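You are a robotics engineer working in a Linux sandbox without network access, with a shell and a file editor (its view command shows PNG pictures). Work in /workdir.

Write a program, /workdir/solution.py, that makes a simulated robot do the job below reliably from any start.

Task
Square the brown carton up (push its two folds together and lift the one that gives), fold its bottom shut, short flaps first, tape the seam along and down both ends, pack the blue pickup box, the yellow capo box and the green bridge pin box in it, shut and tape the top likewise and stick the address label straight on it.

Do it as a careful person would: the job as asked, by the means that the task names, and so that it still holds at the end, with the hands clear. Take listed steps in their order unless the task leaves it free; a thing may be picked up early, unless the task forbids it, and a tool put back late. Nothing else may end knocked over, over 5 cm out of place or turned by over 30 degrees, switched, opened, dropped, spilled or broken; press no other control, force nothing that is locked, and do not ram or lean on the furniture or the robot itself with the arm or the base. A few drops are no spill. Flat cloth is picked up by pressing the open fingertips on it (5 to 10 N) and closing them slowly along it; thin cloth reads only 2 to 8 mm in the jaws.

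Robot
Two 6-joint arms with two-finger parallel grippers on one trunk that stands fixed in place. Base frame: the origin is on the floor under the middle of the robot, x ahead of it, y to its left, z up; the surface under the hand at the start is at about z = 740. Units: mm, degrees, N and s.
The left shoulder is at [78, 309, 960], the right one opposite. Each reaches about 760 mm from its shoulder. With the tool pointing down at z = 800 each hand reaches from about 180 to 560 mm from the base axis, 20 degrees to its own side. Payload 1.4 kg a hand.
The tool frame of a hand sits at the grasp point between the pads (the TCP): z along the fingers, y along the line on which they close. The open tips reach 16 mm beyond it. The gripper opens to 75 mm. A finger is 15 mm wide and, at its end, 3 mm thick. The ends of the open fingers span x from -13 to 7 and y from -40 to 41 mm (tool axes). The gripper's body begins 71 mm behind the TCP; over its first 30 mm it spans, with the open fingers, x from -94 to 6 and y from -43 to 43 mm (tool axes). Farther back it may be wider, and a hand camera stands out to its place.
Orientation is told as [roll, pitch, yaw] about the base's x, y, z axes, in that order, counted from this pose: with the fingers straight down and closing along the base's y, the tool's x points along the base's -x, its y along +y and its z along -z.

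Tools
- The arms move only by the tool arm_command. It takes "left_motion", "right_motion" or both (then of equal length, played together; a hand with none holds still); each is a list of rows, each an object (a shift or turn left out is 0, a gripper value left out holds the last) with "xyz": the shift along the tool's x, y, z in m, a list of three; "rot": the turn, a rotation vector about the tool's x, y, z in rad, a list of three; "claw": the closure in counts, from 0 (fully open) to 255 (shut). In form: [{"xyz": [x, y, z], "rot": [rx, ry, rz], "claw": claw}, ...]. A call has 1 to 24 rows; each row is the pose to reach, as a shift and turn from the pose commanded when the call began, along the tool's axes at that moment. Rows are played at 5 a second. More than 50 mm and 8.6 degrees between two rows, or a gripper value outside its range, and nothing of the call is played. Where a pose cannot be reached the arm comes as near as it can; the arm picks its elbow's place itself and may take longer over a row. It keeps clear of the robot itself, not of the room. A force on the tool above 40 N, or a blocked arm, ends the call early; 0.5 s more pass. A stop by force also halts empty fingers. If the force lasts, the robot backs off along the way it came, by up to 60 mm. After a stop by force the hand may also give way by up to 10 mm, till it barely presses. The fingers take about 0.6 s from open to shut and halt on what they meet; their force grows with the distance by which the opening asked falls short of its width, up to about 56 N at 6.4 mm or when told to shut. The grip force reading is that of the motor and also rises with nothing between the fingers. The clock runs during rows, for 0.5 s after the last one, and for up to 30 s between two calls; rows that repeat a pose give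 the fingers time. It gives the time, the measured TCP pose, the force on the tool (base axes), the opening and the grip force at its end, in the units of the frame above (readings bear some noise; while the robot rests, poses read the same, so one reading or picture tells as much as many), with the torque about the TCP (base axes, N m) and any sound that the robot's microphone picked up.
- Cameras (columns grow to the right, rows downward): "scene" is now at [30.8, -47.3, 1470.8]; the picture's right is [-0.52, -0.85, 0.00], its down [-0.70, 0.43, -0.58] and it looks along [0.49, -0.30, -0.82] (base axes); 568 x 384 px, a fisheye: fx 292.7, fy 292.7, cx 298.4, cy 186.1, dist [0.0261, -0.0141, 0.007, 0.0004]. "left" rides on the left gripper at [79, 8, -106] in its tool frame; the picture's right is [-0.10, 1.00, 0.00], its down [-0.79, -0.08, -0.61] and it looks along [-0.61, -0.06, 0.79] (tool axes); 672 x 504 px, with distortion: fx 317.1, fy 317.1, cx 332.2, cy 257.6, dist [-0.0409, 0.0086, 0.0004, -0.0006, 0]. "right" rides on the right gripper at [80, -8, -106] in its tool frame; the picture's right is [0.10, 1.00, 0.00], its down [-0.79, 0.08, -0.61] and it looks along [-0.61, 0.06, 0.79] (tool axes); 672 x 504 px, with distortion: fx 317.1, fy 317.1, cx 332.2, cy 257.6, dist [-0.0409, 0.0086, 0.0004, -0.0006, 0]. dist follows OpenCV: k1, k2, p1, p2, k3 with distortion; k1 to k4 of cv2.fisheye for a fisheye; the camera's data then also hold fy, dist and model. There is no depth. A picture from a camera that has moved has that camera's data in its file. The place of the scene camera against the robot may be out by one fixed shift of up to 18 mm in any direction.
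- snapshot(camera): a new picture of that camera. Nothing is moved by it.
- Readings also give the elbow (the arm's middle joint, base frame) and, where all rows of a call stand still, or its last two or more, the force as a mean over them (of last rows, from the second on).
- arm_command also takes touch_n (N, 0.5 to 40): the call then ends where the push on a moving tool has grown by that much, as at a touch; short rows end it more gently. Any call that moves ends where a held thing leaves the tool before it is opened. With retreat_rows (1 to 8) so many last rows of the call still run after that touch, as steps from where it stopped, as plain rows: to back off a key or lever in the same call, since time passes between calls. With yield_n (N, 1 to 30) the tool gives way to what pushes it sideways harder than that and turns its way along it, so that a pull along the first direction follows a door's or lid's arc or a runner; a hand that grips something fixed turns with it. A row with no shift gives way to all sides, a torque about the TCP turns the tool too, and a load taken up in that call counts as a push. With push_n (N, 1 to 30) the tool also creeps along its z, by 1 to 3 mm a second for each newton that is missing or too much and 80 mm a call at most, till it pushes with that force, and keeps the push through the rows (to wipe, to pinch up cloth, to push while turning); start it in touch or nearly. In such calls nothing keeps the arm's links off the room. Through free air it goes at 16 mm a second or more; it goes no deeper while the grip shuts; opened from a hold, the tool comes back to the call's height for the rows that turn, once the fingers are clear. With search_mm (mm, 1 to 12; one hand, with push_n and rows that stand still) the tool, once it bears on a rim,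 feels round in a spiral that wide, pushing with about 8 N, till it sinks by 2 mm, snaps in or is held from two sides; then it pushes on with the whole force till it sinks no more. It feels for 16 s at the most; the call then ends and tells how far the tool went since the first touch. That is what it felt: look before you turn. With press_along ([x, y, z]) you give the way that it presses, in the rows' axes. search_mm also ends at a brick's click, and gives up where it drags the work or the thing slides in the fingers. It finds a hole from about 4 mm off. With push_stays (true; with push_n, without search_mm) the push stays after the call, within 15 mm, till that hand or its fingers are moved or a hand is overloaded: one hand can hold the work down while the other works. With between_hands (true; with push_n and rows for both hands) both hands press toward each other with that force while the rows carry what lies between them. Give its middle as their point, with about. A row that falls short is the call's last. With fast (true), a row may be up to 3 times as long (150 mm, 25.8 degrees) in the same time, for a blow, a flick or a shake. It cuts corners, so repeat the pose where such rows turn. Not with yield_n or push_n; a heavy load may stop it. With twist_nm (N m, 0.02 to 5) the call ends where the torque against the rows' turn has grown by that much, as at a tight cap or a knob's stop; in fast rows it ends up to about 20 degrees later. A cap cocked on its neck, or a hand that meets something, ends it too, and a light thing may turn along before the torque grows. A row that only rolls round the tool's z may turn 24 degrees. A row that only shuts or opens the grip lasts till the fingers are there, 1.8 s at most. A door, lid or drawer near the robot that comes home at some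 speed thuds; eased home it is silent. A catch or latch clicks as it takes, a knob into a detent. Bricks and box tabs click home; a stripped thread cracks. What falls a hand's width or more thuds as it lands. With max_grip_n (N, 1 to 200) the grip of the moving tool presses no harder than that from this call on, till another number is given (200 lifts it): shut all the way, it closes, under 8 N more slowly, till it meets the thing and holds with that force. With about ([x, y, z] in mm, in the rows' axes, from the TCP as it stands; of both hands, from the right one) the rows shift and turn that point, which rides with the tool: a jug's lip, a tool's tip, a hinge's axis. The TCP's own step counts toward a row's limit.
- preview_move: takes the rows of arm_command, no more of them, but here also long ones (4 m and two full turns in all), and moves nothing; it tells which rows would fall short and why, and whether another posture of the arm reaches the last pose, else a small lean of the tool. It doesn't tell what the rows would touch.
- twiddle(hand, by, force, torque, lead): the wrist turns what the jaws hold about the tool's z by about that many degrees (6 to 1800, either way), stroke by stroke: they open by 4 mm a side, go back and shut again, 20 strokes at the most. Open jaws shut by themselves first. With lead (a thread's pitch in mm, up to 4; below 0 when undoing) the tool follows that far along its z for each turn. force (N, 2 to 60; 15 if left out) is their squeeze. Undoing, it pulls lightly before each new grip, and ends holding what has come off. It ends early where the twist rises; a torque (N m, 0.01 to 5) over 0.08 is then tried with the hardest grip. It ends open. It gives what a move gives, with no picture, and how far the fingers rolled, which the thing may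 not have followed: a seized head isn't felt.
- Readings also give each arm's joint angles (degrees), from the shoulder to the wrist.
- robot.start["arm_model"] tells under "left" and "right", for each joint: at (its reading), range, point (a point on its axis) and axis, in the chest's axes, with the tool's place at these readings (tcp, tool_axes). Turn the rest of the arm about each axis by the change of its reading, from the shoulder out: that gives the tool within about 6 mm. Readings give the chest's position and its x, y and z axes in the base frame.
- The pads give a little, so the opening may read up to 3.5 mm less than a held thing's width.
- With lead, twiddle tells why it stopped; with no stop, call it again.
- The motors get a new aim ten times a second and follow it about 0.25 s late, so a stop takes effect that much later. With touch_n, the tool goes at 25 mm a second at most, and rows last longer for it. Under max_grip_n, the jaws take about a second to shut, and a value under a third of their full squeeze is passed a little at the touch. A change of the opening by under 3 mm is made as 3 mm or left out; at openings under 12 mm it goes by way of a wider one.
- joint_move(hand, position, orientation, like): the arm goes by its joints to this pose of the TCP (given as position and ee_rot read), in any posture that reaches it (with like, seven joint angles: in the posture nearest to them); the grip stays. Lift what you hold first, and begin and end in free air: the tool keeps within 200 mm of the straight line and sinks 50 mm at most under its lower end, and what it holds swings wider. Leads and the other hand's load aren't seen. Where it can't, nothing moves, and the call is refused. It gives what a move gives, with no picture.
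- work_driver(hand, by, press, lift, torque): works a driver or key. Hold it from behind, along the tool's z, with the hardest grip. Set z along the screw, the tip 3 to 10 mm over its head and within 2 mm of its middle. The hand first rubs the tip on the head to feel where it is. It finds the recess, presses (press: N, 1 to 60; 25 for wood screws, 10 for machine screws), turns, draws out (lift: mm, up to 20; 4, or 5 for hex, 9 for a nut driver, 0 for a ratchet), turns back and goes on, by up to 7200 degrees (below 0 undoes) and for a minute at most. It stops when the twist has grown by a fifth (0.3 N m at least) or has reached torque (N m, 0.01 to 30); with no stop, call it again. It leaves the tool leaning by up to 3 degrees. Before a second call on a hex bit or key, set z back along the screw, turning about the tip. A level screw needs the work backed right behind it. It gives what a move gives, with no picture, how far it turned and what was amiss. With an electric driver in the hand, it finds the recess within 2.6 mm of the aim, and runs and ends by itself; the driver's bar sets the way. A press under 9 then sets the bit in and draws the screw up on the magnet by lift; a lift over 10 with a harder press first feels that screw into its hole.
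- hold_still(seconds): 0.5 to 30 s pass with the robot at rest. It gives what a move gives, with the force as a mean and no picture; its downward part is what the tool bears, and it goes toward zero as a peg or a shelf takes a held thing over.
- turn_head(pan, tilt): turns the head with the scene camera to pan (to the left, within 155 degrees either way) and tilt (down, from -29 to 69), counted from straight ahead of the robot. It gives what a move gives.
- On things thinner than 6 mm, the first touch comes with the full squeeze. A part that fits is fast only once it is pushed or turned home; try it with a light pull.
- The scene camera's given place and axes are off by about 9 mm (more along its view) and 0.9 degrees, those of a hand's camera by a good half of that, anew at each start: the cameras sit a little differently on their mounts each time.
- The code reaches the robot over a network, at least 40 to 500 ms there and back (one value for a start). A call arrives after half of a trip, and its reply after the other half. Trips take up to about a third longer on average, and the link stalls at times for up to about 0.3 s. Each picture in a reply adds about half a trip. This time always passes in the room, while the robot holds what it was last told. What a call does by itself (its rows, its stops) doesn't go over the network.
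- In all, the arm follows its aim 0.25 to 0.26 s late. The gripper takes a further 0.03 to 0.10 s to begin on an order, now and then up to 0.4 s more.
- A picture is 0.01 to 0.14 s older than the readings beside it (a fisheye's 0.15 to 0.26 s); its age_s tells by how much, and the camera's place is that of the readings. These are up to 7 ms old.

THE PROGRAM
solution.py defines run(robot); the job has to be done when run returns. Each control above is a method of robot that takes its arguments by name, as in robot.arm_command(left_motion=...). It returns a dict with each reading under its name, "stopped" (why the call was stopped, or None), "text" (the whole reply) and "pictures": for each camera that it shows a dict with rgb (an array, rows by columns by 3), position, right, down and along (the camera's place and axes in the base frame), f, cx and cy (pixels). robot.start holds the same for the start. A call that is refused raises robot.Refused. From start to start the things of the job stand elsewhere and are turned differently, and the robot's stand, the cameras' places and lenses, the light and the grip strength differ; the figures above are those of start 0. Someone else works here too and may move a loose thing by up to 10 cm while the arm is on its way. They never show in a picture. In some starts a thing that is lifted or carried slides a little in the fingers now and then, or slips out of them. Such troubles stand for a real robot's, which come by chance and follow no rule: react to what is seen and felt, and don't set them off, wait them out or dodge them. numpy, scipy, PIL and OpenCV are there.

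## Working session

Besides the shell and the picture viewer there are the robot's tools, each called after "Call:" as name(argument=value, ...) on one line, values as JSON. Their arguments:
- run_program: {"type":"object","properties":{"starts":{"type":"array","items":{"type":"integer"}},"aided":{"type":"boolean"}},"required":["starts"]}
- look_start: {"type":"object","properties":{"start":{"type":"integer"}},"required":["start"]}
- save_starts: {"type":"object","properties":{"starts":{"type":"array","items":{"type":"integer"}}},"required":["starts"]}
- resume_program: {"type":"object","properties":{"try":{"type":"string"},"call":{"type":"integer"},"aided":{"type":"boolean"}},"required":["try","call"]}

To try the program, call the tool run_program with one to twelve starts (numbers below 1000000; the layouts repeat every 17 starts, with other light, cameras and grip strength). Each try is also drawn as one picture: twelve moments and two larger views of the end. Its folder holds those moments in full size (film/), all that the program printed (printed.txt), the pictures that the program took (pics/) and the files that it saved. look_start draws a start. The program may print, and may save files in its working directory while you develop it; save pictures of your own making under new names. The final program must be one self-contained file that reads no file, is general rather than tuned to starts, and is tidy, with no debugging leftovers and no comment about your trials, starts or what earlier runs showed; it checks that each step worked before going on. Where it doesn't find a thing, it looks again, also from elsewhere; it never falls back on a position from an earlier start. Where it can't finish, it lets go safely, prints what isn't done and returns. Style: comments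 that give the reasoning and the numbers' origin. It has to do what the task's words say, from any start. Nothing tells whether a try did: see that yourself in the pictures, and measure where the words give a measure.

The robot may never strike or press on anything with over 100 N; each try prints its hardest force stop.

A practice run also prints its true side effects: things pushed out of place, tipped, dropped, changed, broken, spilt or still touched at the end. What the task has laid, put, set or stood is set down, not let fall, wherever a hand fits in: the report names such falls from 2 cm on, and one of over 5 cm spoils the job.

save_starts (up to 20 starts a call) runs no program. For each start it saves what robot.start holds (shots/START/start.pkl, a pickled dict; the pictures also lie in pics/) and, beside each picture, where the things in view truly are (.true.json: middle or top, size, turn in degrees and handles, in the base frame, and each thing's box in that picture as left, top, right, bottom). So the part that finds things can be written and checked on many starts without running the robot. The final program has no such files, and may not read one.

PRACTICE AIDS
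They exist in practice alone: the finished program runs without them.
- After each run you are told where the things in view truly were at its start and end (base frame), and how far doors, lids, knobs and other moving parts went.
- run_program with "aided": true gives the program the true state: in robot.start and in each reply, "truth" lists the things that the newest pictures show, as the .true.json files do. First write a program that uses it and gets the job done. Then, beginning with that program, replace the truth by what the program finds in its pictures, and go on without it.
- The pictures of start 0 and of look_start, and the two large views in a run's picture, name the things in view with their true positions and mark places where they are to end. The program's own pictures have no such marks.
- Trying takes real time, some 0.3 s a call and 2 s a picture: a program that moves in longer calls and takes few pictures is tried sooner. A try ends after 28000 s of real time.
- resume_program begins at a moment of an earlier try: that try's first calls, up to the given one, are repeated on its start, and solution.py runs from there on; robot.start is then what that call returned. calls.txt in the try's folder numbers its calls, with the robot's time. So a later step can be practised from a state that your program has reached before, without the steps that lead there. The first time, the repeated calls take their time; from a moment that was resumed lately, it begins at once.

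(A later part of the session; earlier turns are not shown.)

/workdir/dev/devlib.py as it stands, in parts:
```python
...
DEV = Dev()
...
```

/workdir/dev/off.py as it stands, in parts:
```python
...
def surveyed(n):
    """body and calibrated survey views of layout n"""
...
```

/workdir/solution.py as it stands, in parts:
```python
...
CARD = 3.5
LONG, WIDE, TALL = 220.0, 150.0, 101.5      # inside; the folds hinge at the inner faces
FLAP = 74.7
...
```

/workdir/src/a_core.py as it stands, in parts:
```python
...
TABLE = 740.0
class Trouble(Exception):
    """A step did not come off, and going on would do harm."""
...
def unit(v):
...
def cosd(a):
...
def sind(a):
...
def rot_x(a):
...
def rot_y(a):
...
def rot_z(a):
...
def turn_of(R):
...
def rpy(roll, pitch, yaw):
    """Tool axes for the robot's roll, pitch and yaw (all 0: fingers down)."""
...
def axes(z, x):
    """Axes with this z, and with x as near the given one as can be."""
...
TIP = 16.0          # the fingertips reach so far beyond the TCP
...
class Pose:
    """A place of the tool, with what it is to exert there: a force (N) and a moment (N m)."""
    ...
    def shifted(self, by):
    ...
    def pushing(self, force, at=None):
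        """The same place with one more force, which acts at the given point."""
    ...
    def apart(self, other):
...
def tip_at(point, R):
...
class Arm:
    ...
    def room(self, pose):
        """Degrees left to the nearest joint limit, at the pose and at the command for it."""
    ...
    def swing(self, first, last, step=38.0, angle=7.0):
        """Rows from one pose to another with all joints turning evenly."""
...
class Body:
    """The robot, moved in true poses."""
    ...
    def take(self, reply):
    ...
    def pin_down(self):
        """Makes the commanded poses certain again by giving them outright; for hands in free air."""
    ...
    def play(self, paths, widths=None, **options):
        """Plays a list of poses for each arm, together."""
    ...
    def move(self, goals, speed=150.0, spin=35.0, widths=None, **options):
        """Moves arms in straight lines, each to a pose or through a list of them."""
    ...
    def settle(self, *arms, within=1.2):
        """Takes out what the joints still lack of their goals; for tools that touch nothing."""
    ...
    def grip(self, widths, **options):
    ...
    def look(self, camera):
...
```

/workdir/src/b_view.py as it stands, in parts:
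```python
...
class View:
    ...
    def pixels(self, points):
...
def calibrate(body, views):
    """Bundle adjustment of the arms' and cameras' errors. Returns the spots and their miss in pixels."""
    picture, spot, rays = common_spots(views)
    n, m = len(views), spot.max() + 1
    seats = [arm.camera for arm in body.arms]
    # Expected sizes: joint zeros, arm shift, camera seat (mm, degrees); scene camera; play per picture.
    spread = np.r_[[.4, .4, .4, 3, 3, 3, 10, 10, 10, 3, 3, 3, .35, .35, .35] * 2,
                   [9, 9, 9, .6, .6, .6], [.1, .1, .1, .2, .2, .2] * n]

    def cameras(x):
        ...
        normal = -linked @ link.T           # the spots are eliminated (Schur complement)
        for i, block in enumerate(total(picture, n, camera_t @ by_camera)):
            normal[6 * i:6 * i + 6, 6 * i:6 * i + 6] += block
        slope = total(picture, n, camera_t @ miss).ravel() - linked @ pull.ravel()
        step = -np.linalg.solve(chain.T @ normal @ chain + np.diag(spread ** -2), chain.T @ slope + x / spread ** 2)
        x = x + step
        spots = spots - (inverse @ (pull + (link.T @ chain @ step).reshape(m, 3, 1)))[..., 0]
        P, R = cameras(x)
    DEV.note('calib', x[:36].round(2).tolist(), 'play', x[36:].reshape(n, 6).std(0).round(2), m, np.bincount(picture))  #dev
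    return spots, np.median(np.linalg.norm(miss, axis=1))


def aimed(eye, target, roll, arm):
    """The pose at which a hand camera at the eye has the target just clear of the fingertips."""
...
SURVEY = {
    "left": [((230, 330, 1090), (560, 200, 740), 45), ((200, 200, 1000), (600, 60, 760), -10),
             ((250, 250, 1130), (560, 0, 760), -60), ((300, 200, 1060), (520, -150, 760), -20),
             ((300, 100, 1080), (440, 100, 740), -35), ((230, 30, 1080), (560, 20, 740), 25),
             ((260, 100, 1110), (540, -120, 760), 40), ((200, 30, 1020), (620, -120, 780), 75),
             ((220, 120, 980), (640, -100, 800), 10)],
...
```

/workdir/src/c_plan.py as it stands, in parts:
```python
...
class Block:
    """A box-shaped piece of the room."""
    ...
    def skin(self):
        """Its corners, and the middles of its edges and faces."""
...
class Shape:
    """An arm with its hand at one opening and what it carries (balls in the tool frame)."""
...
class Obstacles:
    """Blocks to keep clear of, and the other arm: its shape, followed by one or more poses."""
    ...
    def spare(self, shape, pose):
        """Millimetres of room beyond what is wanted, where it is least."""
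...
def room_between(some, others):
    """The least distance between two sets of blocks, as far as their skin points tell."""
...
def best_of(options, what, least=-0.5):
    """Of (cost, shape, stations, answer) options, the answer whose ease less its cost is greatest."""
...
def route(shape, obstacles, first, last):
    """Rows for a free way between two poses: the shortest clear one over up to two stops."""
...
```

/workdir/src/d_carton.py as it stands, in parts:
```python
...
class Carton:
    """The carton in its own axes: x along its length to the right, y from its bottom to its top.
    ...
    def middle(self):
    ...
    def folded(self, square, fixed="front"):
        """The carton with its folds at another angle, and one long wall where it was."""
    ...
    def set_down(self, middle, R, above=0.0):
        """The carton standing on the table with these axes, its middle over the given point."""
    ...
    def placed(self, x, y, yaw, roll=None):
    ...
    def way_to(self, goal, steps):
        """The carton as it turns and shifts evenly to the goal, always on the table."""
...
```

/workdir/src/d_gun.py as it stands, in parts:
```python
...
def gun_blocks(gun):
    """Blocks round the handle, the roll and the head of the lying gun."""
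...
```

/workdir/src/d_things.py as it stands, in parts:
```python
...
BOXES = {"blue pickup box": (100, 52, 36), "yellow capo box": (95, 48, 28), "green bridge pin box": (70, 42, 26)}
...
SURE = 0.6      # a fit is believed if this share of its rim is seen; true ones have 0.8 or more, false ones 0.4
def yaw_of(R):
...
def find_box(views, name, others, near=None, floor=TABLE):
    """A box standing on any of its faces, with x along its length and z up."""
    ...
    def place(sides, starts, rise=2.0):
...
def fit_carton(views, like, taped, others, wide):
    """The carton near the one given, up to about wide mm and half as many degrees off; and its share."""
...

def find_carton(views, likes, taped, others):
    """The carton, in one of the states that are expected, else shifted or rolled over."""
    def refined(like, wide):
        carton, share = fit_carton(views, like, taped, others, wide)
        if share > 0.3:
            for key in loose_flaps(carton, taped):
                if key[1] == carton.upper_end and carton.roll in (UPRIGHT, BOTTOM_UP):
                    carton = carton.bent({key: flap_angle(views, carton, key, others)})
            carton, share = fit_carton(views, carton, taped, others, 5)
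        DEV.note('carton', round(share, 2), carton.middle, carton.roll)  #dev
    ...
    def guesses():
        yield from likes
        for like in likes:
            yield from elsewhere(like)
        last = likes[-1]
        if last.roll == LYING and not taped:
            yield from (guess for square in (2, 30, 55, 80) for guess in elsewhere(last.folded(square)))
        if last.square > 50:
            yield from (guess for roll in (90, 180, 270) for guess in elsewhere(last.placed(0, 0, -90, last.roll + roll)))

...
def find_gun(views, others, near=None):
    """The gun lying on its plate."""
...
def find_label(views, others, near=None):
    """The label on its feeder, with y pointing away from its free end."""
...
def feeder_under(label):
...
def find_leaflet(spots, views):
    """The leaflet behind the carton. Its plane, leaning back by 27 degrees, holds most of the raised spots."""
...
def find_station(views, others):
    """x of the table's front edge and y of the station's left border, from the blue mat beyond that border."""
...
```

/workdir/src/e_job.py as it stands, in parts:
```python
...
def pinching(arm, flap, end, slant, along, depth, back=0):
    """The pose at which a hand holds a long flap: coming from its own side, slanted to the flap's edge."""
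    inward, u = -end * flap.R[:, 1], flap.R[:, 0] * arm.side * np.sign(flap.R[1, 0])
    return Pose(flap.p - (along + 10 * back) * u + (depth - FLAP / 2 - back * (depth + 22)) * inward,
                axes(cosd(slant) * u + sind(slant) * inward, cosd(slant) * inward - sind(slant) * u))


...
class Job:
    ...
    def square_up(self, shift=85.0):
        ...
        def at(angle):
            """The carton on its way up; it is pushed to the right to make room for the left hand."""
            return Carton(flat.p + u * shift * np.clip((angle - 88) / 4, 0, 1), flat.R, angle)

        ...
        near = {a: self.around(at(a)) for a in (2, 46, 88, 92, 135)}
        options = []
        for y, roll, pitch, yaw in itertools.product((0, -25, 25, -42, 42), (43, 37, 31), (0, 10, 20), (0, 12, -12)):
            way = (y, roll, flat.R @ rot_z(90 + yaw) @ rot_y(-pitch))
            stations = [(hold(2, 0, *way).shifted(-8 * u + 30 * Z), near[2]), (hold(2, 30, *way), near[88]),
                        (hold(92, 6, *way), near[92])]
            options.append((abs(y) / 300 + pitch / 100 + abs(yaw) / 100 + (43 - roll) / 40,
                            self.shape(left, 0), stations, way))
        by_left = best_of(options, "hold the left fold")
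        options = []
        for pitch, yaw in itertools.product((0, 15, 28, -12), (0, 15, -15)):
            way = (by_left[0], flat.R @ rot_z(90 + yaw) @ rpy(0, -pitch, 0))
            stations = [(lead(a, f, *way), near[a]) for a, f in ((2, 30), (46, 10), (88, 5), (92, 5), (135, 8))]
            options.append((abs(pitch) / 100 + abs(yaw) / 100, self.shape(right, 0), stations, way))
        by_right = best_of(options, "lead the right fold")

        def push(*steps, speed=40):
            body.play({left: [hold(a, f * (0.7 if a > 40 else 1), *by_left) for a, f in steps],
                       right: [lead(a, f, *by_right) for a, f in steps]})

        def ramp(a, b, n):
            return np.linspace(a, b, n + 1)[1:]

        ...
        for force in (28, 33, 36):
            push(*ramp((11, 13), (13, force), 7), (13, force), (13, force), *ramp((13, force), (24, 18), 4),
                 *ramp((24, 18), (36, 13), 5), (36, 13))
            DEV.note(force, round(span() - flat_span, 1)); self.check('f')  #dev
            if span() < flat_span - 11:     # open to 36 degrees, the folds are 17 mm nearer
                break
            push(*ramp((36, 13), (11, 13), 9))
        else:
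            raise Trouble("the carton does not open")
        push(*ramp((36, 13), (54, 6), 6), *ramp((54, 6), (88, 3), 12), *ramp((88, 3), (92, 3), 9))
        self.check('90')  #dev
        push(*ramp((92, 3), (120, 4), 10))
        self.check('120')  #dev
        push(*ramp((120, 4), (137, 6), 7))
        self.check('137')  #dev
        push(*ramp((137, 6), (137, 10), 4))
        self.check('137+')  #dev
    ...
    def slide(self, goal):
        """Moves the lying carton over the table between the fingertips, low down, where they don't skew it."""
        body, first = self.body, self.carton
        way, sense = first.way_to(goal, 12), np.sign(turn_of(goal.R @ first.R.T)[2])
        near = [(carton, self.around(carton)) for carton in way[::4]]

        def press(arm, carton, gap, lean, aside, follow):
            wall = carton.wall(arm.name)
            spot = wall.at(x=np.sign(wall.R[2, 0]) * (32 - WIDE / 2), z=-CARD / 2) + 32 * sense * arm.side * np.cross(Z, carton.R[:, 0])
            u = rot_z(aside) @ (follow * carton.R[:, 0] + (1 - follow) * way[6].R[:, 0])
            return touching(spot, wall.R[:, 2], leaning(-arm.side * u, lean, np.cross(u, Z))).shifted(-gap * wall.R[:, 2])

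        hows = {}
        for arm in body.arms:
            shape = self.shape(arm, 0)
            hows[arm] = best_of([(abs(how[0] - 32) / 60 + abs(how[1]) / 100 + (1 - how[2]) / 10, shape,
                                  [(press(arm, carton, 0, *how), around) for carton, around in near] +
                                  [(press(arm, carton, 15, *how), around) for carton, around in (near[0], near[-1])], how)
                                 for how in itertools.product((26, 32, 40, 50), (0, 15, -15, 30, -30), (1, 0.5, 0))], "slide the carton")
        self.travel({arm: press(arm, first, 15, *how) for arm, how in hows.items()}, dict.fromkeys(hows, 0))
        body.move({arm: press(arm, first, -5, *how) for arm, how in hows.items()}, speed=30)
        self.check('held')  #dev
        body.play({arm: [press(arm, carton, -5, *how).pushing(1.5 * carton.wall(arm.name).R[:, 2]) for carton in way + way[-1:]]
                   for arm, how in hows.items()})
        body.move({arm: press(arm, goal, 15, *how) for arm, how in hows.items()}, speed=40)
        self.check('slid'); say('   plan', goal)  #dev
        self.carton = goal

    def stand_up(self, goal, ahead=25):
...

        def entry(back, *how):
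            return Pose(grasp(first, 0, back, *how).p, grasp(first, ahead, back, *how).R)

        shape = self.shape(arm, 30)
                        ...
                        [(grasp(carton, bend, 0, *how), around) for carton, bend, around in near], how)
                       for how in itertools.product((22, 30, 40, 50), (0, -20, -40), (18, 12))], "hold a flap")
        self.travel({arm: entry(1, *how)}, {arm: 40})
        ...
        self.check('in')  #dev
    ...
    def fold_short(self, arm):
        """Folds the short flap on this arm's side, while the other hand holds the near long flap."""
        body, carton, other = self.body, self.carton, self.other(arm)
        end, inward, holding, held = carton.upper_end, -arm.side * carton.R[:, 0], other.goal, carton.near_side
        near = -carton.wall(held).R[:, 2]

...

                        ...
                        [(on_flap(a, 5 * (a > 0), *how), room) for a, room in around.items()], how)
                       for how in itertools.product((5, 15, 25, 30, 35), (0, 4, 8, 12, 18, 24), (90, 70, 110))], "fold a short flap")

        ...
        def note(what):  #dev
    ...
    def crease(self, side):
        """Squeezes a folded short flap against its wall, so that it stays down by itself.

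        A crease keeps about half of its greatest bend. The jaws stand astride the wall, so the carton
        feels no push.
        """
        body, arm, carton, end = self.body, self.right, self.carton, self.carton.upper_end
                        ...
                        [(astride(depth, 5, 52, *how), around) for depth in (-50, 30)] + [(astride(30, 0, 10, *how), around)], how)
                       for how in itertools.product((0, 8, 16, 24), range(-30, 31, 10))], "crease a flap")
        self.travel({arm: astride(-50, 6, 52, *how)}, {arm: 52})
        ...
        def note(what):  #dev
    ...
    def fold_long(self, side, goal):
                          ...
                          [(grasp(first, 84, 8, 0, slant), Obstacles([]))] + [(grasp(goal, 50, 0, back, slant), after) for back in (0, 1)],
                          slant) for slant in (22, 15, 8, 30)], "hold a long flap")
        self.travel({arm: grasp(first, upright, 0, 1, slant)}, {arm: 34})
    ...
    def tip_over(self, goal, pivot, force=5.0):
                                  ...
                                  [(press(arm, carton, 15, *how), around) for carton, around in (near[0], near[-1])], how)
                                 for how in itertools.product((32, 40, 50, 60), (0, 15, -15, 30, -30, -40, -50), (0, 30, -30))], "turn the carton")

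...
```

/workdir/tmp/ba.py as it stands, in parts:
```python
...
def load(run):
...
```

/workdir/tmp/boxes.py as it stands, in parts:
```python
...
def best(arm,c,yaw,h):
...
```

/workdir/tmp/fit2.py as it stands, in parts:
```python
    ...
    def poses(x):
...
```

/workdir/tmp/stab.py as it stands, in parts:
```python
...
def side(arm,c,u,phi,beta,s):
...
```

```bash
cd /workdir && git init -q . 2>/dev/null; printf 'runs/\ntmp/\nshots/\nstart*/\nsrc_old/\n__pycache__/\n' > .gitignore; rm src/e_job.py && cat > src/e_bench.py <<'E'


# ------------------------------------------------------- the robot at its bench

STATION = 816.0     # from the station's left border to its right one


def stowed(arm):
    """A pose beside the trunk, from which the arm hides nothing of the table."""
    return Pose([90, -560 * arm.side, 950], rpy(0, 0, -120 if arm.side > 0 else 85))


def lookout(arm):
    """A pose from which a hand's camera sees the carton from its side, and the head's camera sees past the arm."""
    eye, target = ((220, -500, 1060), (430, -250, 820)) if arm.side > 0 else ((200, 300, 1080), (430, -100, 800))
    return aimed(eye, target, 0, arm)


def leaning(toward, by, camera):
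    """Tool axes with the fingers leaning from straight down, and the camera on the given side."""
    return axes(sind(by) * unit(toward) - cosd(by) * Z, np.asarray(camera, float))


def touching(spot, inward, R):
    """The pose at which the foremost edge of the shut fingertips meets a face at this spot."""
    return tip_at(spot - (abs(inward @ R[:, :2]) @ [7.5, 3]) * inward, R)


class Bench:
    """What is known of the things on the table, the looks that keep it true, and moves that keep clear of them."""

    def __init__(self, robot):
        self.body = Body(robot)
        self.left, self.right = self.body.arms
        self.carton = self.expected = None      # as last seen, and as the step under way is to leave it
        self.taped = set()                      # its ends that are
        self.boxes, self.packed = {}, []        # the boxes that stand somewhere; the names of those in the carton
        self.gun = self.gun_home = self.held = None     # held: the gun's pose in the right hand, while it is there
        self.label = self.feeder = self.leaflet = None
        self.front = self.border = None         # x of the table's edge, y of the station's left border

    def other(self, arm):
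        return self.left if arm is self.right else self.right

    def shape(self, arm, width=None):
        return Shape(arm, arm.width if width is None else width, arm.load)

    def things(self, without=()):
        """Blocks for all that stands in the station, other than the carton and what is in it."""
        blocks = [box for name, box in self.boxes.items() if name not in (*without, *self.packed)]
        blocks += [block for name, block in (("feeder", self.feeder), ("leaflet", self.leaflet)) if block and name not in without]
        return blocks + (gun_blocks(self.gun) if self.gun and not self.held and "gun" not in without else [])

    def neighbours(self):
        """Blocks for the stations on both sides: low things from just beyond the borders, and leaflets like ours."""
        sides = ((self.border, 1), (self.border - STATION, -1))
        return ([Block([self.front + 300, y + 230 * out, TABLE + 25], np.eye(3), [600, 400, 50]) for y, out in sides] +
                [Block([self.leaflet.p[0], y + 280 * out, self.leaflet.p[2]], rot_z(-90) @ rot_x(-27), [500, 60, 297]) for y, out in sides])

    def around(self, carton=None, without=(), other=None):
        """The obstacles: the things, the carton (as it is, or as given) and maybe another arm."""
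        return Obstacles(self.things(without) + self.neighbours() + (carton or self.carton).blocks(without), other)

    # ---------------------------------------------------------------- moving

    def travel(self, goals, widths=None, exact=True):
        """Takes arms by free ways to their goals, one after the other."""
        for arm, goal in goals.items():
            other = self.other(arm)
            shape = self.shape(arm, max((widths or {}).get(arm, 0), arm.width))
            if arm is next(iter(goals)) and len(goals) > 1 and Obstacles([], (self.shape(other), other.goal)).spare(shape, goal) < -3:
                self.travel({other: lookout(other)}, exact=False)
            if max(arm.goal.apart(goal)) > 3 or widths:
                arm.trim = np.zeros(6)
                rows = route(shape, self.around(other=(self.shape(other), other.goal)), arm.goal, goal)
                self.body.play({arm: rows + rows[-1:]}, widths)
        if exact:
            self.body.settle(*goals)

    def approach(self, poses, widths, recheck=None):
        """Brings hands just short of a thing, looks whether it is still there, and corrects them by what is seen.

        poses is a function that gives each hand's pose from what is known at the time.
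        """
        self.travel(poses(), widths, exact=False)
        (recheck or self.recheck_carton)(self.glance(*poses()))
        self.body.move(poses(), speed=60)
        self.body.settle(*poses())

    def seize(self, arm, what, least, most, **options):
        """Shuts the jaws, and makes sure by their opening that the thing is between them."""
        self.body.grip({arm: 0}, **options)
        if arm.width > most:
            self.body.grip({arm: 0})
        DEV.note('seize', what, arm.width, self.body.reply[arm.name + '_grip_force'])  #dev
        if not least <= arm.width <= most:
            raise Trouble(f"the {arm.name} hand has no proper hold of the {what}")

    # ---------------------------------------------------------------- looking

    def glance(self, *arms):
        return [self.body.look(name) for name in ("scene", *(arm.name for arm in arms))]

    def look_from(self, arm, eyes, target):
        """A list with a picture of the target from the first of the eyes that the hand's camera gets to, or an empty one."""
        other = self.other(arm)
        shape, around = self.shape(arm), self.around(other=(self.shape(other), other.goal))
        for eye, roll in itertools.product(eyes, (0, 30, -30, 60, -60)):
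            pose = aimed(eye, target, roll, arm)
            if arm.room(pose) > 6 and around.spare(shape, pose) > 20:
                self.travel({arm: pose}, exact=False)
                return [self.body.look(arm.name)]
        return []

    def survey(self):
        """Calibrates the arms and cameras, and finds everything."""
        body = self.body
        body.take(body.robot.turn_head(pan=-15, tilt=55))
        body.play({arm: arm.swing(arm.goal, stowed(arm)) for arm in body.arms})
        views = [body.look("scene")]
        for arm in body.arms:
            for sight in SURVEY[arm.name]:
                pose = aimed(*sight, arm)
                body.play({arm: arm.swing(arm.goal, pose) + [pose]})
                views.append(body.look(arm.name))
            body.play({arm: arm.swing(arm.goal, stowed(arm))})
        spots = calibrate(body, views)
        self.carton = Carton([400, -150, TABLE + CARD], rot_z(-90), 2)
        self.update(views, guess=True)
        # The pictures alone leave the height of it all open by some millimetres; the table settles it.
        heights = [box.p[2] - box.half[2] for box in self.boxes.values()] + [self.carton.lowest - 1]
        error = (np.median(heights) - TABLE) * Z
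        body.head = (body.head[0] - error @ views[0].given.R, body.head[1])
        for arm in body.arms:
            arm.shift = arm.shift - error
            arm.goal = arm.pose
        for view in views:
            view.p = view.p - error
        self.update(views)
        self.leaflet = find_leaflet(spots - error, views)
        self.front, self.border = find_station(views, self.things())
        DEV.surveyed(self, error)  #dev

    def update(self, views, guess=False):
        """Finds all things anew. Those that don't show are taken to be where they were. Tells if the carton showed."""
        carton = find_carton(views, [like for like in (self.expected, self.carton) if like], self.taped, self.things(), guess)
        self.carton, self.expected = carton or self.carton, None if carton else self.expected
        walls = self.carton.blocks()
        for name in BOXES:
            if name not in self.packed:
                box = find_box(views, name, walls + self.things([name]), self.boxes.get(name))
                self.boxes.update({name: box} if box else {})
        self.gun = find_gun(views, walls + self.things(["gun"]), self.gun) or self.gun
        self.gun_home = self.gun_home or self.gun
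        if self.label or not self.feeder:
            self.label = find_label(views, walls + self.things(["feeder"]), self.label) or self.label
            self.feeder = self.label and feeder_under(self.label)
        return bool(carton)

    def watch(self, thoroughly=False):
        """Steps back and looks at the station from three sides; if that won't do, from more."""
        self.travel({arm: lookout(arm) for arm in self.body.arms}, exact=False)
        self.body.pin_down()
        views = self.glance(*self.body.arms)
        if thoroughly or not self.update(views):
            for arm, eyes, target in ((self.left, ((330, 160, 1130), (280, 200, 1130)), (500, 20, 760)),
                                      (self.right, ((350, -480, 1120), (300, -450, 1130)), (480, -440, 760))):
                views += self.look_from(arm, eyes, target)
                self.travel({arm: lookout(arm)}, exact=False)
            if not self.update(views):
                raise Trouble("the carton is not to be seen")
        DEV.watched(self, 'watch')  #dev
        return views

    def recheck_carton(self, views, strict=True):
        """Corrects the carton's place by pictures from close by."""
        hand = self.right.pose
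        carried = gun_blocks(Pose(hand.p + hand.R @ self.held.p, hand.R @ self.held.R)) if self.held else []
        carton, share = fit_carton(views, self.carton, self.taped, self.things() + carried, 6)
        shift = np.linalg.norm(carton.middle - self.carton.middle)
        DEV.note('recheck', round(share, 2), carton.middle - self.carton.middle)  #dev
        if share > SURE - 0.1 and shift < 22:
            self.carton = carton
        elif strict:
            raise Trouble("the carton is not where it was")
        DEV.watched(self, 'close')  #dev

    def spot(self, carton, y, yaws):
        """A free place for the standing carton, near y and to where the arms work best.

        yaws gives its yaw at 350, 400 and 450 mm from the robot.
        """
        things = self.things()

        def cost(carton):
            low = np.vstack([carton.wall(side).skin() for side in carton.SIDES])
            return (abs(carton.middle[0] - 415) / 150 + max(0, 362 - carton.middle[0]) / 20 + abs(carton.middle[1] - y) / 90 +
                    max(0, self.front - 5 - low[:, 0].min()) / 12 + max(0, 14 - room_between(carton.blocks(), [self.leaflet])) / 5 +
                    max(0, 45 - room_between(carton.blocks(), [b for b in things if b is not self.leaflet])) / 35)

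        return min((carton.placed(x, y + shift, np.interp(x, (350, 400, 450), yaws))
                    for x in range(345, 500, 10) for shift in range(-30, 61, 15)), key=cost)
E
cat > src/f_carton.py <<'E'


# ------------------------------------------------------ work on the carton

# Where the carton stands for each kind of work: its y, and its yaws for Bench.spot. Elsewhere a wrist
# comes to its limit, or an arm too near the other one.
FOR_SHORT_FLAPS, FOR_LONG_FLAPS, FOR_TAPE = (-205, (-78, -78, -78)), (-245, (-88, -80, -78)), (-215, (-70, -61, -55))


def pinching(arm, flap, end, slant, along, depth, back=0):
    """The pose at which a hand holds a long flap: coming from its own side, slanted to the flap's edge."""
    inward, u = -end * flap.R[:, 1], flap.R[:, 0] * arm.side * np.sign(flap.R[1, 0])
    return Pose(flap.p - (along + 10 * back) * u + (depth - FLAP / 2 - back * (depth + 22)) * inward,
                axes(cosd(slant) * u + sind(slant) * inward, cosd(slant) * inward - sind(slant) * u))


def off_place(carton, goal):
    """How far the carton is from the goal, in mm; a degree counts as three."""
    return max(np.linalg.norm((carton.middle - goal.middle)[:2]), 3 * abs(yaw_of(carton.R) - yaw_of(goal.R)))


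class Folder(Bench):
    """The steps that square, turn and fold the carton."""

    @property
    def weight(self):
        """Of the carton with what is in it (N)."""
        return 1.0 + 1.3 * len(self.packed)

    def square_up(self):
        """Pushes the folds together, lifts the right one, and bends it far over: a crease gives back 50 degrees."""
        body, left, right = self.body, self.left, self.right
        u, start = self.carton.R[:, 0], max(2, min(self.carton.square, 80))

        def at(angle):
            """The carton on its way up; it is pushed to the right to make room for the left hand."""
            return Carton(self.carton.p + 85 * u * np.clip((angle - 88) / 4, 0, 1), self.carton.R, angle)

        def hold(angle, force, y, roll, R):
            # The left fingers lean toward the carton, so that only their lowest edge meets the fold:
            # on the upper layer, a push would hold the carton shut.
            late, raised = np.clip((angle - 88) / 4, 0, 1), np.clip((angle - 65) / 20, 0, 1)
            tip = at(angle).at(-LONG / 2 - 4 - 2 * raised, y, 3 - CARD + 18 * raised)
            down = np.clip((60 - angle) / 3, 0, 7) * (force > 0)
            return tip_at(tip, R @ rpy(-roll - late * (57 - roll), 0, 0)).pushing(force * u - down * Z, tip)

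        def lead(angle, force, y, R):
            # The fold lies against the side of the right fingers, 18 mm up, where they are 10 mm from
            # their middle; from 110 degrees on, their tip bears on the wall.
            depth = np.clip(angle / 5, 4, 18)
            out = CARD + 3 + depth * max(0.385, -cosd(angle) / sind(angle))
            tip = at(angle).at(LONG / 2 + WIDE * cosd(angle) + out, y, WIDE * sind(angle) - depth)
            along = unit(at(angle).at(-LONG / 2, y) - tip) - np.clip((angle - 100) / 50, 0, 1) * Z
            return tip_at(tip, R).pushing(force * unit(along), tip)

        near = {a: self.around(at(a)) for a in (2, 46, 88, 92, 135)}
        options = []
        for y, roll, pitch, yaw in itertools.product((0, -25, 25, -42, 42), (43, 37, 31), (0, 10, 20), (0, 12, -12)):
            way = (y, roll, self.carton.R @ rot_z(90 + yaw) @ rot_y(-pitch))
            stations = [(hold(2, 0, *way).shifted(-8 * u + 30 * Z), near[2]), (hold(2, 30, *way), near[88]),
                        (hold(92, 6, *way), near[92])]
            options.append((abs(y) / 300 + pitch / 100 + abs(yaw) / 100 + (43 - roll) / 40,
                            self.shape(left, 0), stations, way))
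        by_left = best_of(options, "hold the left fold")
        options = []
        for pitch, yaw in itertools.product((0, 15, 28, -12), (0, 15, -15)):
            way = (by_left[0], self.carton.R @ rot_z(90 + yaw) @ rpy(0, -pitch, 0))
            stations = [(lead(a, f, *way), near[a]) for a, f in ((2, 30), (46, 10), (88, 5), (92, 5), (135, 8))]
            options.append((abs(pitch) / 100 + abs(yaw) / 100, self.shape(right, 0), stations, way))
        by_right = best_of(options, "lead the right fold")

        def beside(up):
            return {left: hold(start, 0, *by_left).shifted(-8 * u + up * Z), right: lead(start, 0, *by_right).shifted(10 * u + up * Z)}

        def push(*steps):
            """Goes through (angle, force) steps, each but the first with the number of rows that it takes."""
            rows = [row for a, b in zip(steps, steps[1:]) for row in np.linspace(a[:2], b[:2], b[2] + 1)[1:]]
            body.play({left: [hold(a, f * (0.7 if a > 40 else 1), *by_left) for a, f in rows],
                       right: [lead(a, f, *by_right) for a, f in rows]})

        def span():
            return np.linalg.norm(np.subtract(*(arm.pose.p + TIP * arm.pose.R[:, 2] for arm in body.arms)))

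        self.approach(lambda: beside(30), {left: 0, right: 0})
        self.expected = at(92).folded(85)
        body.move(beside(3), speed=30)
        body.settle(left, right, within=2)
        body.move({left: hold(start, 0, *by_left).shifted(-2 * Z).pushing(2 * u), right: lead(start, 2, *by_right)}, speed=15)
        if start < 30:
            push((start, 2), (start, 10, 4), (start + 9, 13, 5), (start + 9, 13, 2))
            flat_span = span()
            for force in (28, 33, 36) if start < 12 else ():    # it takes 18 to 26 N to get the folds off dead centre
                push((11, 13), (13, force, 7), (13, force, 2), (24, 18, 4), (36, 13, 5), (36, 13, 1))
                DEV.note(force, round(span() - flat_span, 1))  #dev
                if span() < flat_span - 11:     # open to 36 degrees, the folds are 17 mm nearer
                    break
                push((36, 13), (11, 13, 9))
            else:
                if start < 12:
                    raise Trouble("the carton does not open")
        push((max(start, 36), 13 if start < 30 else 3), (max(start, 54), 6, 6), (88, 3, 12), (92, 3, 9), (120, 4, 10),
             (137, 6, 7), (137, 10, 4), (132, 3, 4), (92, 0, 10))
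        body.move({left: left.goal.shifted(-25 * u + 15 * Z), right: right.goal.shifted(40 * u + 10 * Z)}, speed=60)

    # ---------------------------------------------------------------- turning

    def slide(self, goal):
        """Moves the carton over the table between the fingertips, low down, where they don't skew it."""
        body, sense = self.body, np.sign(turn_of(goal.R @ self.carton.R.T)[2])
        way = self.carton.way_to(goal, 12)
        near = [(carton, self.around(carton)) for carton in way[::4]]

        def press(arm, carton, gap, lean, aside, follow):
            wall = carton.wall(arm.name)
            spot = wall.at(z=-CARD / 2) + wall.R[:, :2] @ (-np.round(wall.R[2, :2]) * (wall.half[:2] - 32))
            spot = spot + 32 * sense * arm.side * np.cross(Z, carton.R[:, 0])       # off the middle, to turn it
            u = rot_z(aside) @ (follow * carton.R[:, 0] + (1 - follow) * way[6].R[:, 0])
            return touching(spot, wall.R[:, 2], leaning(-arm.side * u, lean, np.cross(u, Z))).shifted(-gap * wall.R[:, 2])

        hows = {}
        for arm in body.arms:
            shape = self.shape(arm, 0)
            hows[arm] = best_of([(abs(how[0] - 32) / 60 + abs(how[1]) / 100 + (1 - how[2]) / 10, shape,
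                                  [(press(arm, carton, 0, *how), around) for carton, around in near] +
                                  [(press(arm, carton, 15, *how), around) for carton, around in (near[0], near[-1])], how)
                                 for how in itertools.product((26, 32, 40, 50, 62), (0, 15, -15, 30, -30, -45), (1, 0.5, 0))],
                                "slide the carton")
        self.approach(lambda: {arm: press(arm, self.carton, 15, *how) for arm, how in hows.items()}, dict.fromkeys(hows, 0))
        self.expected = goal = self.carton.set_down(goal.middle, goal.R)
        way = self.carton.way_to(goal, 8 + int(off_place(self.carton, goal) / 12))
        body.move({arm: press(arm, way[0], -5, *how) for arm, how in hows.items()}, speed=30)
        body.play({arm: [press(arm, carton, -5, *how).pushing(1.5 * self.weight * carton.wall(arm.name).R[:, 2])
                         for carton in way[:1] * 2 + way + way[-1:]] for arm, how in hows.items()})
        body.move({arm: press(arm, goal, 15, *how) for arm, how in hows.items()}, speed=40)

    def stand_up(self, may_slide):
        """Takes the lying carton by the upper flap of its bottom, and rolls it over onto its top flaps.

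        The flap's crease would not bear the carton, so its far edge stays on the table all the way. Where
        the hand can't get at the flap, the carton is only slid to a better place.
        """
        body, arm, key = self.body, self.left, ("back", -1)
        goal = self.spot(self.carton.placed(0, 0, 0, BOTTOM_UP), *FOR_SHORT_FLAPS)
        bends = np.interp(range(25), (0, 16, 24), (25, 25, 0))      # the hand leads by what the crease gives

        def grasp(carton, bend, back, slant, along):
            flap, u = carton.flap(*key, -bend), carton.R[:, 0]
            inward = flap.R[:, 1]
            return Pose(flap.p + along * u + (18 - FLAP / 2 - 40 * back) * inward - back * 10 * u,
                        axes(cosd(slant) * u + sind(slant) * inward, inward))

        def entry(carton, back, *how):
            return Pose(grasp(carton, -carton.flaps[key], back, *how).p, grasp(carton, bends[0], back, *how).R)

        options, shape, things = [], self.shape(arm, 30), self.things()
        places = [self.carton.placed(goal.middle[0] + dx, goal.middle[1] + dy, yaw)
                  for dx in (-25, 0, 25) for dy in (-20, 15) for yaw in (-108, -98, -88)] if may_slide else []
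        for first in [self.carton] + places:
            way = first.way_to(goal, 6)
            near = [self.around(carton, [key]) for carton in way]
            cost = off_place(first, self.carton) / 2000 + 0.3 * (first is not self.carton)
            cost += np.linalg.norm((first.middle - goal.middle)[:2]) / 400
            cost += max(0, 10 - min(room_between(carton.blocks(), things) for carton in way)) / 8
            for how in itertools.product((22, 30, 40, 50), (0, -20, -40)):
                stations = [(entry(first, back, *how), near[0]) for back in (1, 0)] + [(grasp(goal, 0, 1, *how), near[-1])]
                stations += [(grasp(carton, bend, 0, *how), around) for carton, bend, around in zip(way, bends[::4], near)]
                options.append((cost + abs(how[1] + 20) / 150 + abs(how[0] - 30) / 60, shape, stations, (first, *how)))
        first, *how = best_of(options, "stand the carton up")
        if first is not self.carton:
            return self.slide(first)
        self.approach(lambda: {arm: entry(self.carton, 1, *how)}, {arm: 40})
        body.move({arm: entry(self.carton, 0, *how)}, speed=50)
        body.move({arm: grasp(self.carton, bends[0], 0, *how)}, speed=30, widths={arm: 0})
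        self.seize(arm, "flap", 1.2, 6)
        self.expected = goal = self.carton.set_down(goal.middle, goal.R)
        body.play({arm: [grasp(carton, bend, 0, *how).pushing(0.6 * Z) for carton, bend in zip(self.carton.way_to(goal, 24), bends)]})
        body.move({arm: [grasp(goal, 0, 0, *how)] * 3})
        body.grip({arm: 24})
        body.move({arm: grasp(goal, 0, 1, *how)}, speed=60)

    def tip_over(self, toward):
        """Turns the carton a quarter about its length, on the shortest way toward the given roll.

        The fingertips squeeze its ends 6 cm off its middle of mass, on the side that is to come up, so it
        swings round by its own weight as they lift it.
        """
        body, force = self.body, 5.0
        roll = self.carton.roll + (90 if (toward - self.carton.roll) % 360 == 90 else -90)
        goal = self.spot(self.carton.placed(0, 0, 0, toward), *FOR_SHORT_FLAPS)
        yaw = yaw_of(goal.R) if roll % 180 else (yaw_of(goal.R) + yaw_of(self.carton.R)) / 2
        goal = self.carton.placed(*goal.middle[:2], yaw, roll)
        pivot = goal.R[2, 1:] * [48, 60] - self.carton.R[2, 1:] * [32, 8]
        near = [(carton, self.around(carton)) for carton in self.carton.way_to(goal, 3)]

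        def press(arm, carton, gap, lean, aside, spin):
            inward = -arm.side * carton.R[:, 0]
            spot = carton.middle + carton.R @ [arm.side * (LONG / 2 + CARD), *pivot]
            R = leaning(rot_z(aside) @ inward, lean, np.cross(carton.R[:, 0], Z)) @ rot_z(spin)
            return touching(spot, inward, R).shifted(-gap * inward)

        hows = {}
        for arm in body.arms:
            shape = self.shape(arm, 0)
            hows[arm] = best_of([(abs(how[0] - 45) / 60 + abs(abs(how[1]) - 15) / 100 + abs(how[2]) / 300, shape,
                                  [(press(arm, carton, 0, *how), around) for carton, around in near] +
                                  [(press(arm, carton, 15, *how), around) for carton, around in (near[0], near[-1])], how)
                                 for how in itertools.product((32, 40, 50, 60), (0, 15, -15, 30, -30, -40, -50), (0, 30, -30))],
                                "turn the carton")
        self.approach(lambda: {arm: press(arm, self.carton, 15, *how) for arm, how in hows.items()}, dict.fromkeys(hows, 0))
        self.expected, first = goal, self.carton
        steps = [(first, 0, newtons) for newtons in np.linspace(0, force, 5)]
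        steps += [(carton, lift, force) for carton, lift in zip(first.way_to(goal, 24), np.interp(range(25), (0, 8, 18, 24), (0, 8, 8, 0)))]
        steps += [(goal, -3, newtons) for newtons in np.linspace(force, 0, 6)]
        body.move({arm: press(arm, first, -2, *how) for arm, how in hows.items()}, speed=30)
        body.play({arm: [press(arm, carton, -2, *how).shifted(lift * Z).pushing(-newtons * arm.side * carton.R[:, 0] + 0.06 * lift * Z)
                         for carton, lift, newtons in steps] for arm, how in hows.items()})
        body.move({arm: press(arm, goal, 15, *how) for arm, how in hows.items()}, speed=40)

    # ---------------------------------------------------------------- folding

    def drag(self, arm, grasp, goal):
        """Moves the carton to the goal by a flap. grasp gives the hand's pose for any place of the carton."""
        goal = self.carton.set_down(goal.middle, goal.R)
        if off_place(self.carton, goal) > 12:
            self.expected = goal
            lift = self.weight / 3 * Z      # lightened, it drags less on the soft arm
            self.body.move({arm: [grasp(carton).pushing(lift) for carton in self.carton.way_to(goal, 4)] + [grasp(goal)]}, speed=40, spin=15)
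            self.body.settle(arm, within=4)
            self.carton = goal

    def fold_short(self, arm):
        """Folds the short flap on this arm's side, while the other hand holds the near long flap.

        As long as the carton is a mere tube, a push anywhere but right beside the held wall would shear it.
        """
        body, other, end, held = self.body, self.other(arm), self.carton.upper_end, self.carton.near_side
        key, shape, tube = (held, end), self.shape(other, 30), not self.taped
        goal = self.spot(self.carton, *FOR_SHORT_FLAPS)
        later = self.spot(self.carton, *FOR_LONG_FLAPS) if arm is self.left else goal
        places = [(carton, self.around(carton, [key])) for carton in (self.carton, goal, later)]

        def grasp(carton, back=0, how=None):
            return pinching(other, carton.flap(*key), end, *(how or hold), 18, back)

        hold = best_of([(abs(how[0] - 45) / 100 + abs((70 if arm is self.right else 88) - how[1]) / 60, shape,
                         [(grasp(carton, back, how), around) for carton, around in places for back in (0, 1)], how)
                        for how in itertools.product((22, 30, 38, 45, 55, 65, 78, 90), (50, 70, 88))], "hold a flap")
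        self.approach(lambda: {other: grasp(self.carton, 1)}, {other: 34})
        body.move({other: grasp(self.carton)}, speed=60)
        self.seize(other, "flap", 1.2, 6)
        self.drag(other, grasp, goal)
        holding, start = other.goal, max(0, self.carton.flaps[arm.name, end])
        inward, near = -arm.side * self.carton.R[:, 0], -self.carton.wall(held).R[:, 2]

        def bent(angle):
            square = np.interp(angle, (0, 25), (self.carton.square, 89))
            return self.carton.folded(square, held).bent({(arm.name, end): angle})

        def on_flap(angle, force, lean, pitch, spin):
            flap, late = bent(angle).flap(arm.name, end), np.interp(angle, (55, 100), (0, 1))
            lean = np.interp(angle, (100, 140), (lean, 0.7 * lean))
            R = axes(np.tan(np.radians([lean, pitch])) @ [inward, -near] - Z, near) @ rot_z(-late * spin * arm.side)
            beside = max((11 if tube else 35) + np.tan(np.radians(pitch)) * (FLAP + 4 - 62 * cosd(angle)),
                         np.interp(angle + 12 * arm.side, (45, 100, 120, 150), (0, 90, 90, 65)))
            spot = flap.at(x=np.sign(flap.R[:, 0] @ near) * (WIDE / 2 - beside), y=end * (62 - FLAP / 2), z=-CARD / 2)
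            return touching(spot, flap.R[:, 2], R).pushing(force * flap.R[:, 2], spot)

        def push(poses):
            body.play({arm: poses, other: [holding.pushing(-pose.force * [1, 1, 0], pose.p) for pose in poses]})
            DEV.watched(self, 'push', arm)  #dev

        shape = self.shape(arm, 0)
        around = {a: self.around(bent(max(a, 0)), other=(self.shape(other), holding)) for a in (-18, 15, 45, 70, 90, 115, 130, 147)}
        how = best_of([(abs(how[0] - 15) / 60 + how[1] / 30 + abs(how[2] - 90) / 200, shape,
                        [(on_flap(a, 5 * (a > 0), *how), room) for a, room in around.items()], how)
                       for how in itertools.product((5, 15, 25, 30, 35), (0, 4, 8, 12, 18, 24), (90, 70, 110))], "fold a short flap")
        self.approach(lambda: {arm: on_flap(min(start, self.carton.flaps[arm.name, end]) - 18, 0, *how)}, {arm: 0})
        self.expected = bent(85)
        push([on_flap(a, np.interp(a, (start, start + 35), (1, 5.5)), *how) for a in np.arange(start - 14, 99, 4.5)])
        # The flap's corners catch on the rim unless the carton is square within 3 degrees: rock it through that.
        along = self.carton.R[:, 0] * np.sign(near @ np.cross(Z, self.carton.R[:, 0]))
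        push([on_flap(102, 5, *how).pushing(n * along) for n in (1, 2, 2, 0, -2, -2, 0, 2, 2, 1)])
        push([on_flap(a, 5, *how) for a in (*range(105, 150, 5), 148, 148)])
        push([on_flap(a, np.interp(a, (80, 145), (0, 4)), *how) for a in range(140, 60, -10)])
        body.move({arm: arm.goal.shifted(30 * Z)})
        self.carton = self.expected
        if arm is self.left:
            self.travel({arm: lookout(arm)}, exact=False)
            self.drag(other, grasp, later)
        body.grip({other: 30})
        body.move({other: grasp(self.carton, 1)}, speed=60)

    def crease(self, side):
        """Squeezes a folded short flap against its wall, so that it stays down by itself.

        A crease keeps about half of its greatest bend. The jaws stand astride the wall, so the carton
        feels no push.
        """
        body, arm, end = self.body, self.right, self.carton.upper_end
        key = (side, end)

        def astride(depth, gap, width, lean, across):
            wall = self.carton.wall(side)
            far, hinge = wall.R[:, 0] * np.sign(wall.R[0, 0]), self.carton.flap(*key, 0).at(y=-end * FLAP / 2)
            return tip_at(hinge + across * far - depth * Z + (width / 2 - CARD / 2 - gap) * wall.R[:, 2], leaning(far, lean, -far))

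        shape, around = self.shape(arm, 52), self.around(without=[key])
        how = best_of([(how[0] / 100 + abs(how[1]) / 200, shape,
                        [(astride(depth, 5, 52, *how), around) for depth in (-50, 30)] + [(astride(30, 0, 10, *how), around)], how)
                       for how in itertools.product((0, 8, 16, 24), range(-30, 31, 10))], "crease a flap")
        self.approach(lambda: {arm: astride(-50, 6, 52, *how)}, {arm: 52})
        self.expected = self.carton.bent({key: 92})
        body.move({arm: [astride(depth, 6, 52, *how).pushing(-force * Z) for depth, force in ((-25, 0), (0, 7), (15, 7), (30, 6))]}, speed=35)
        DEV.watched(self, 'astride', arm)  #dev
        if arm.pose.p[2] > arm.goal.p[2] + 20:
            raise Trouble("the fingers don't get down astride the wall")
        for width, force in ((36, 4), (14, 3)):
            body.move({arm: astride(30, 0, width, *how).pushing(-force * Z)}, speed=20, widths={arm: width})
        body.move({arm: astride(30, 6, 52, *how).pushing(-2 * Z)}, speed=40, widths={arm: 52})
        body.move({arm: astride(-40, 6, 52, *how)}, speed=60)

    def fold_long(self, side):
        """Takes a long flap by its left corner and rolls it down. By the near one, it then drags the carton to be taped.

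        The crease yields at 0.5 N m, which would tip the carton over. Pressed down with 8 N, 6 cm
        inside the wall, the carton stands firm, and the table takes all of the load.
        """
        body, arm, end = self.body, self.left, self.carton.upper_end
        key = (side, end)
        goal = self.spot(self.carton, *FOR_TAPE) if side == self.carton.near_side else self.carton

        def grasp(carton, angle, force, back, slant):
            pose, wall = pinching(arm, carton.flap(*key, angle), end, slant, LONG / 2 - 14 + 42 * back, 12), carton.wall(side)
            return pose.pushing(-force * Z, pose.p + (64 - (pose.p - wall.p) @ wall.R[:, 2]) * wall.R[:, 2])

        shape, before, after = self.shape(arm, 30), self.around(without=[key]), self.around(goal, [key])
        slant = best_of([(abs(slant - 22) / 50, shape,
                          [(grasp(self.carton, *step, slant), before) for step in ((None, 0, 1), (None, 0, 0), (35, 8, 0), (55, 8, 0))] +
                          [(grasp(self.carton, 84, 8, 0, slant), Obstacles([]))] + [(grasp(goal, 50, 0, back, slant), after) for back in (0, 1)],
                          slant) for slant in (22, 15, 8, 30)], "hold a long flap")
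        self.approach(lambda: {arm: grasp(self.carton, None, 0, 1, slant)}, {arm: 34})
        body.move({arm: grasp(self.carton, None, 0, 0, slant)}, speed=50)
        self.seize(arm, "flap", 1.2, 6)
        first = self.carton.flaps[key]
        self.carton = self.carton.bent({key: 48})
        body.play({arm: [grasp(self.carton, a, min(8, 1 + (a - first) / 4), 0, slant) for a in (*np.arange(first + 5, 87, 5), 88, 88, 88)]})
        DEV.watched(self, 'rolled', arm)  #dev
        body.play({arm: [grasp(self.carton, a, max(0, a - 54) / 4, 0, slant) for a in (*range(80, 54, -5), 52, 52)]})
        if side == self.carton.near_side:
            self.drag(arm, lambda carton: grasp(carton, 52, 0, 0, slant), goal)
        body.grip({arm: 30})
        body.move({arm: grasp(self.carton, 50, 0, 1, slant)}, speed=60)
E
python3 - <<'E'
p='/workdir/src/d_things.py'; s=open(p).read()
s=s.replace('''def find_carton(views, likes, taped, others):
    """The carton, in one of the states that are expected, else shifted or rolled over."""''','''def find_carton(views, likes, taped, others, anywhere=False):
    """The carton, in one of the states that are expected, else shifted or rolled over."""''').replace("        yield from likes\n","        yield from () if anywhere else likes\n")
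open(p,'w').write(s)
p='/workdir/src/b_view.py'; s=open(p).read()
s=s.replace("Returns the spots and their miss in pixels.","Returns the spots.").replace("    return spots, np.median(np.linalg.norm(miss, axis=1))","    return spots").replace("m, np.bincount(picture))  #dev","m, np.median(np.linalg.norm(miss, axis=1)))  #dev")
open(p,'w').write(s)
E
```

```text
(no output)
```

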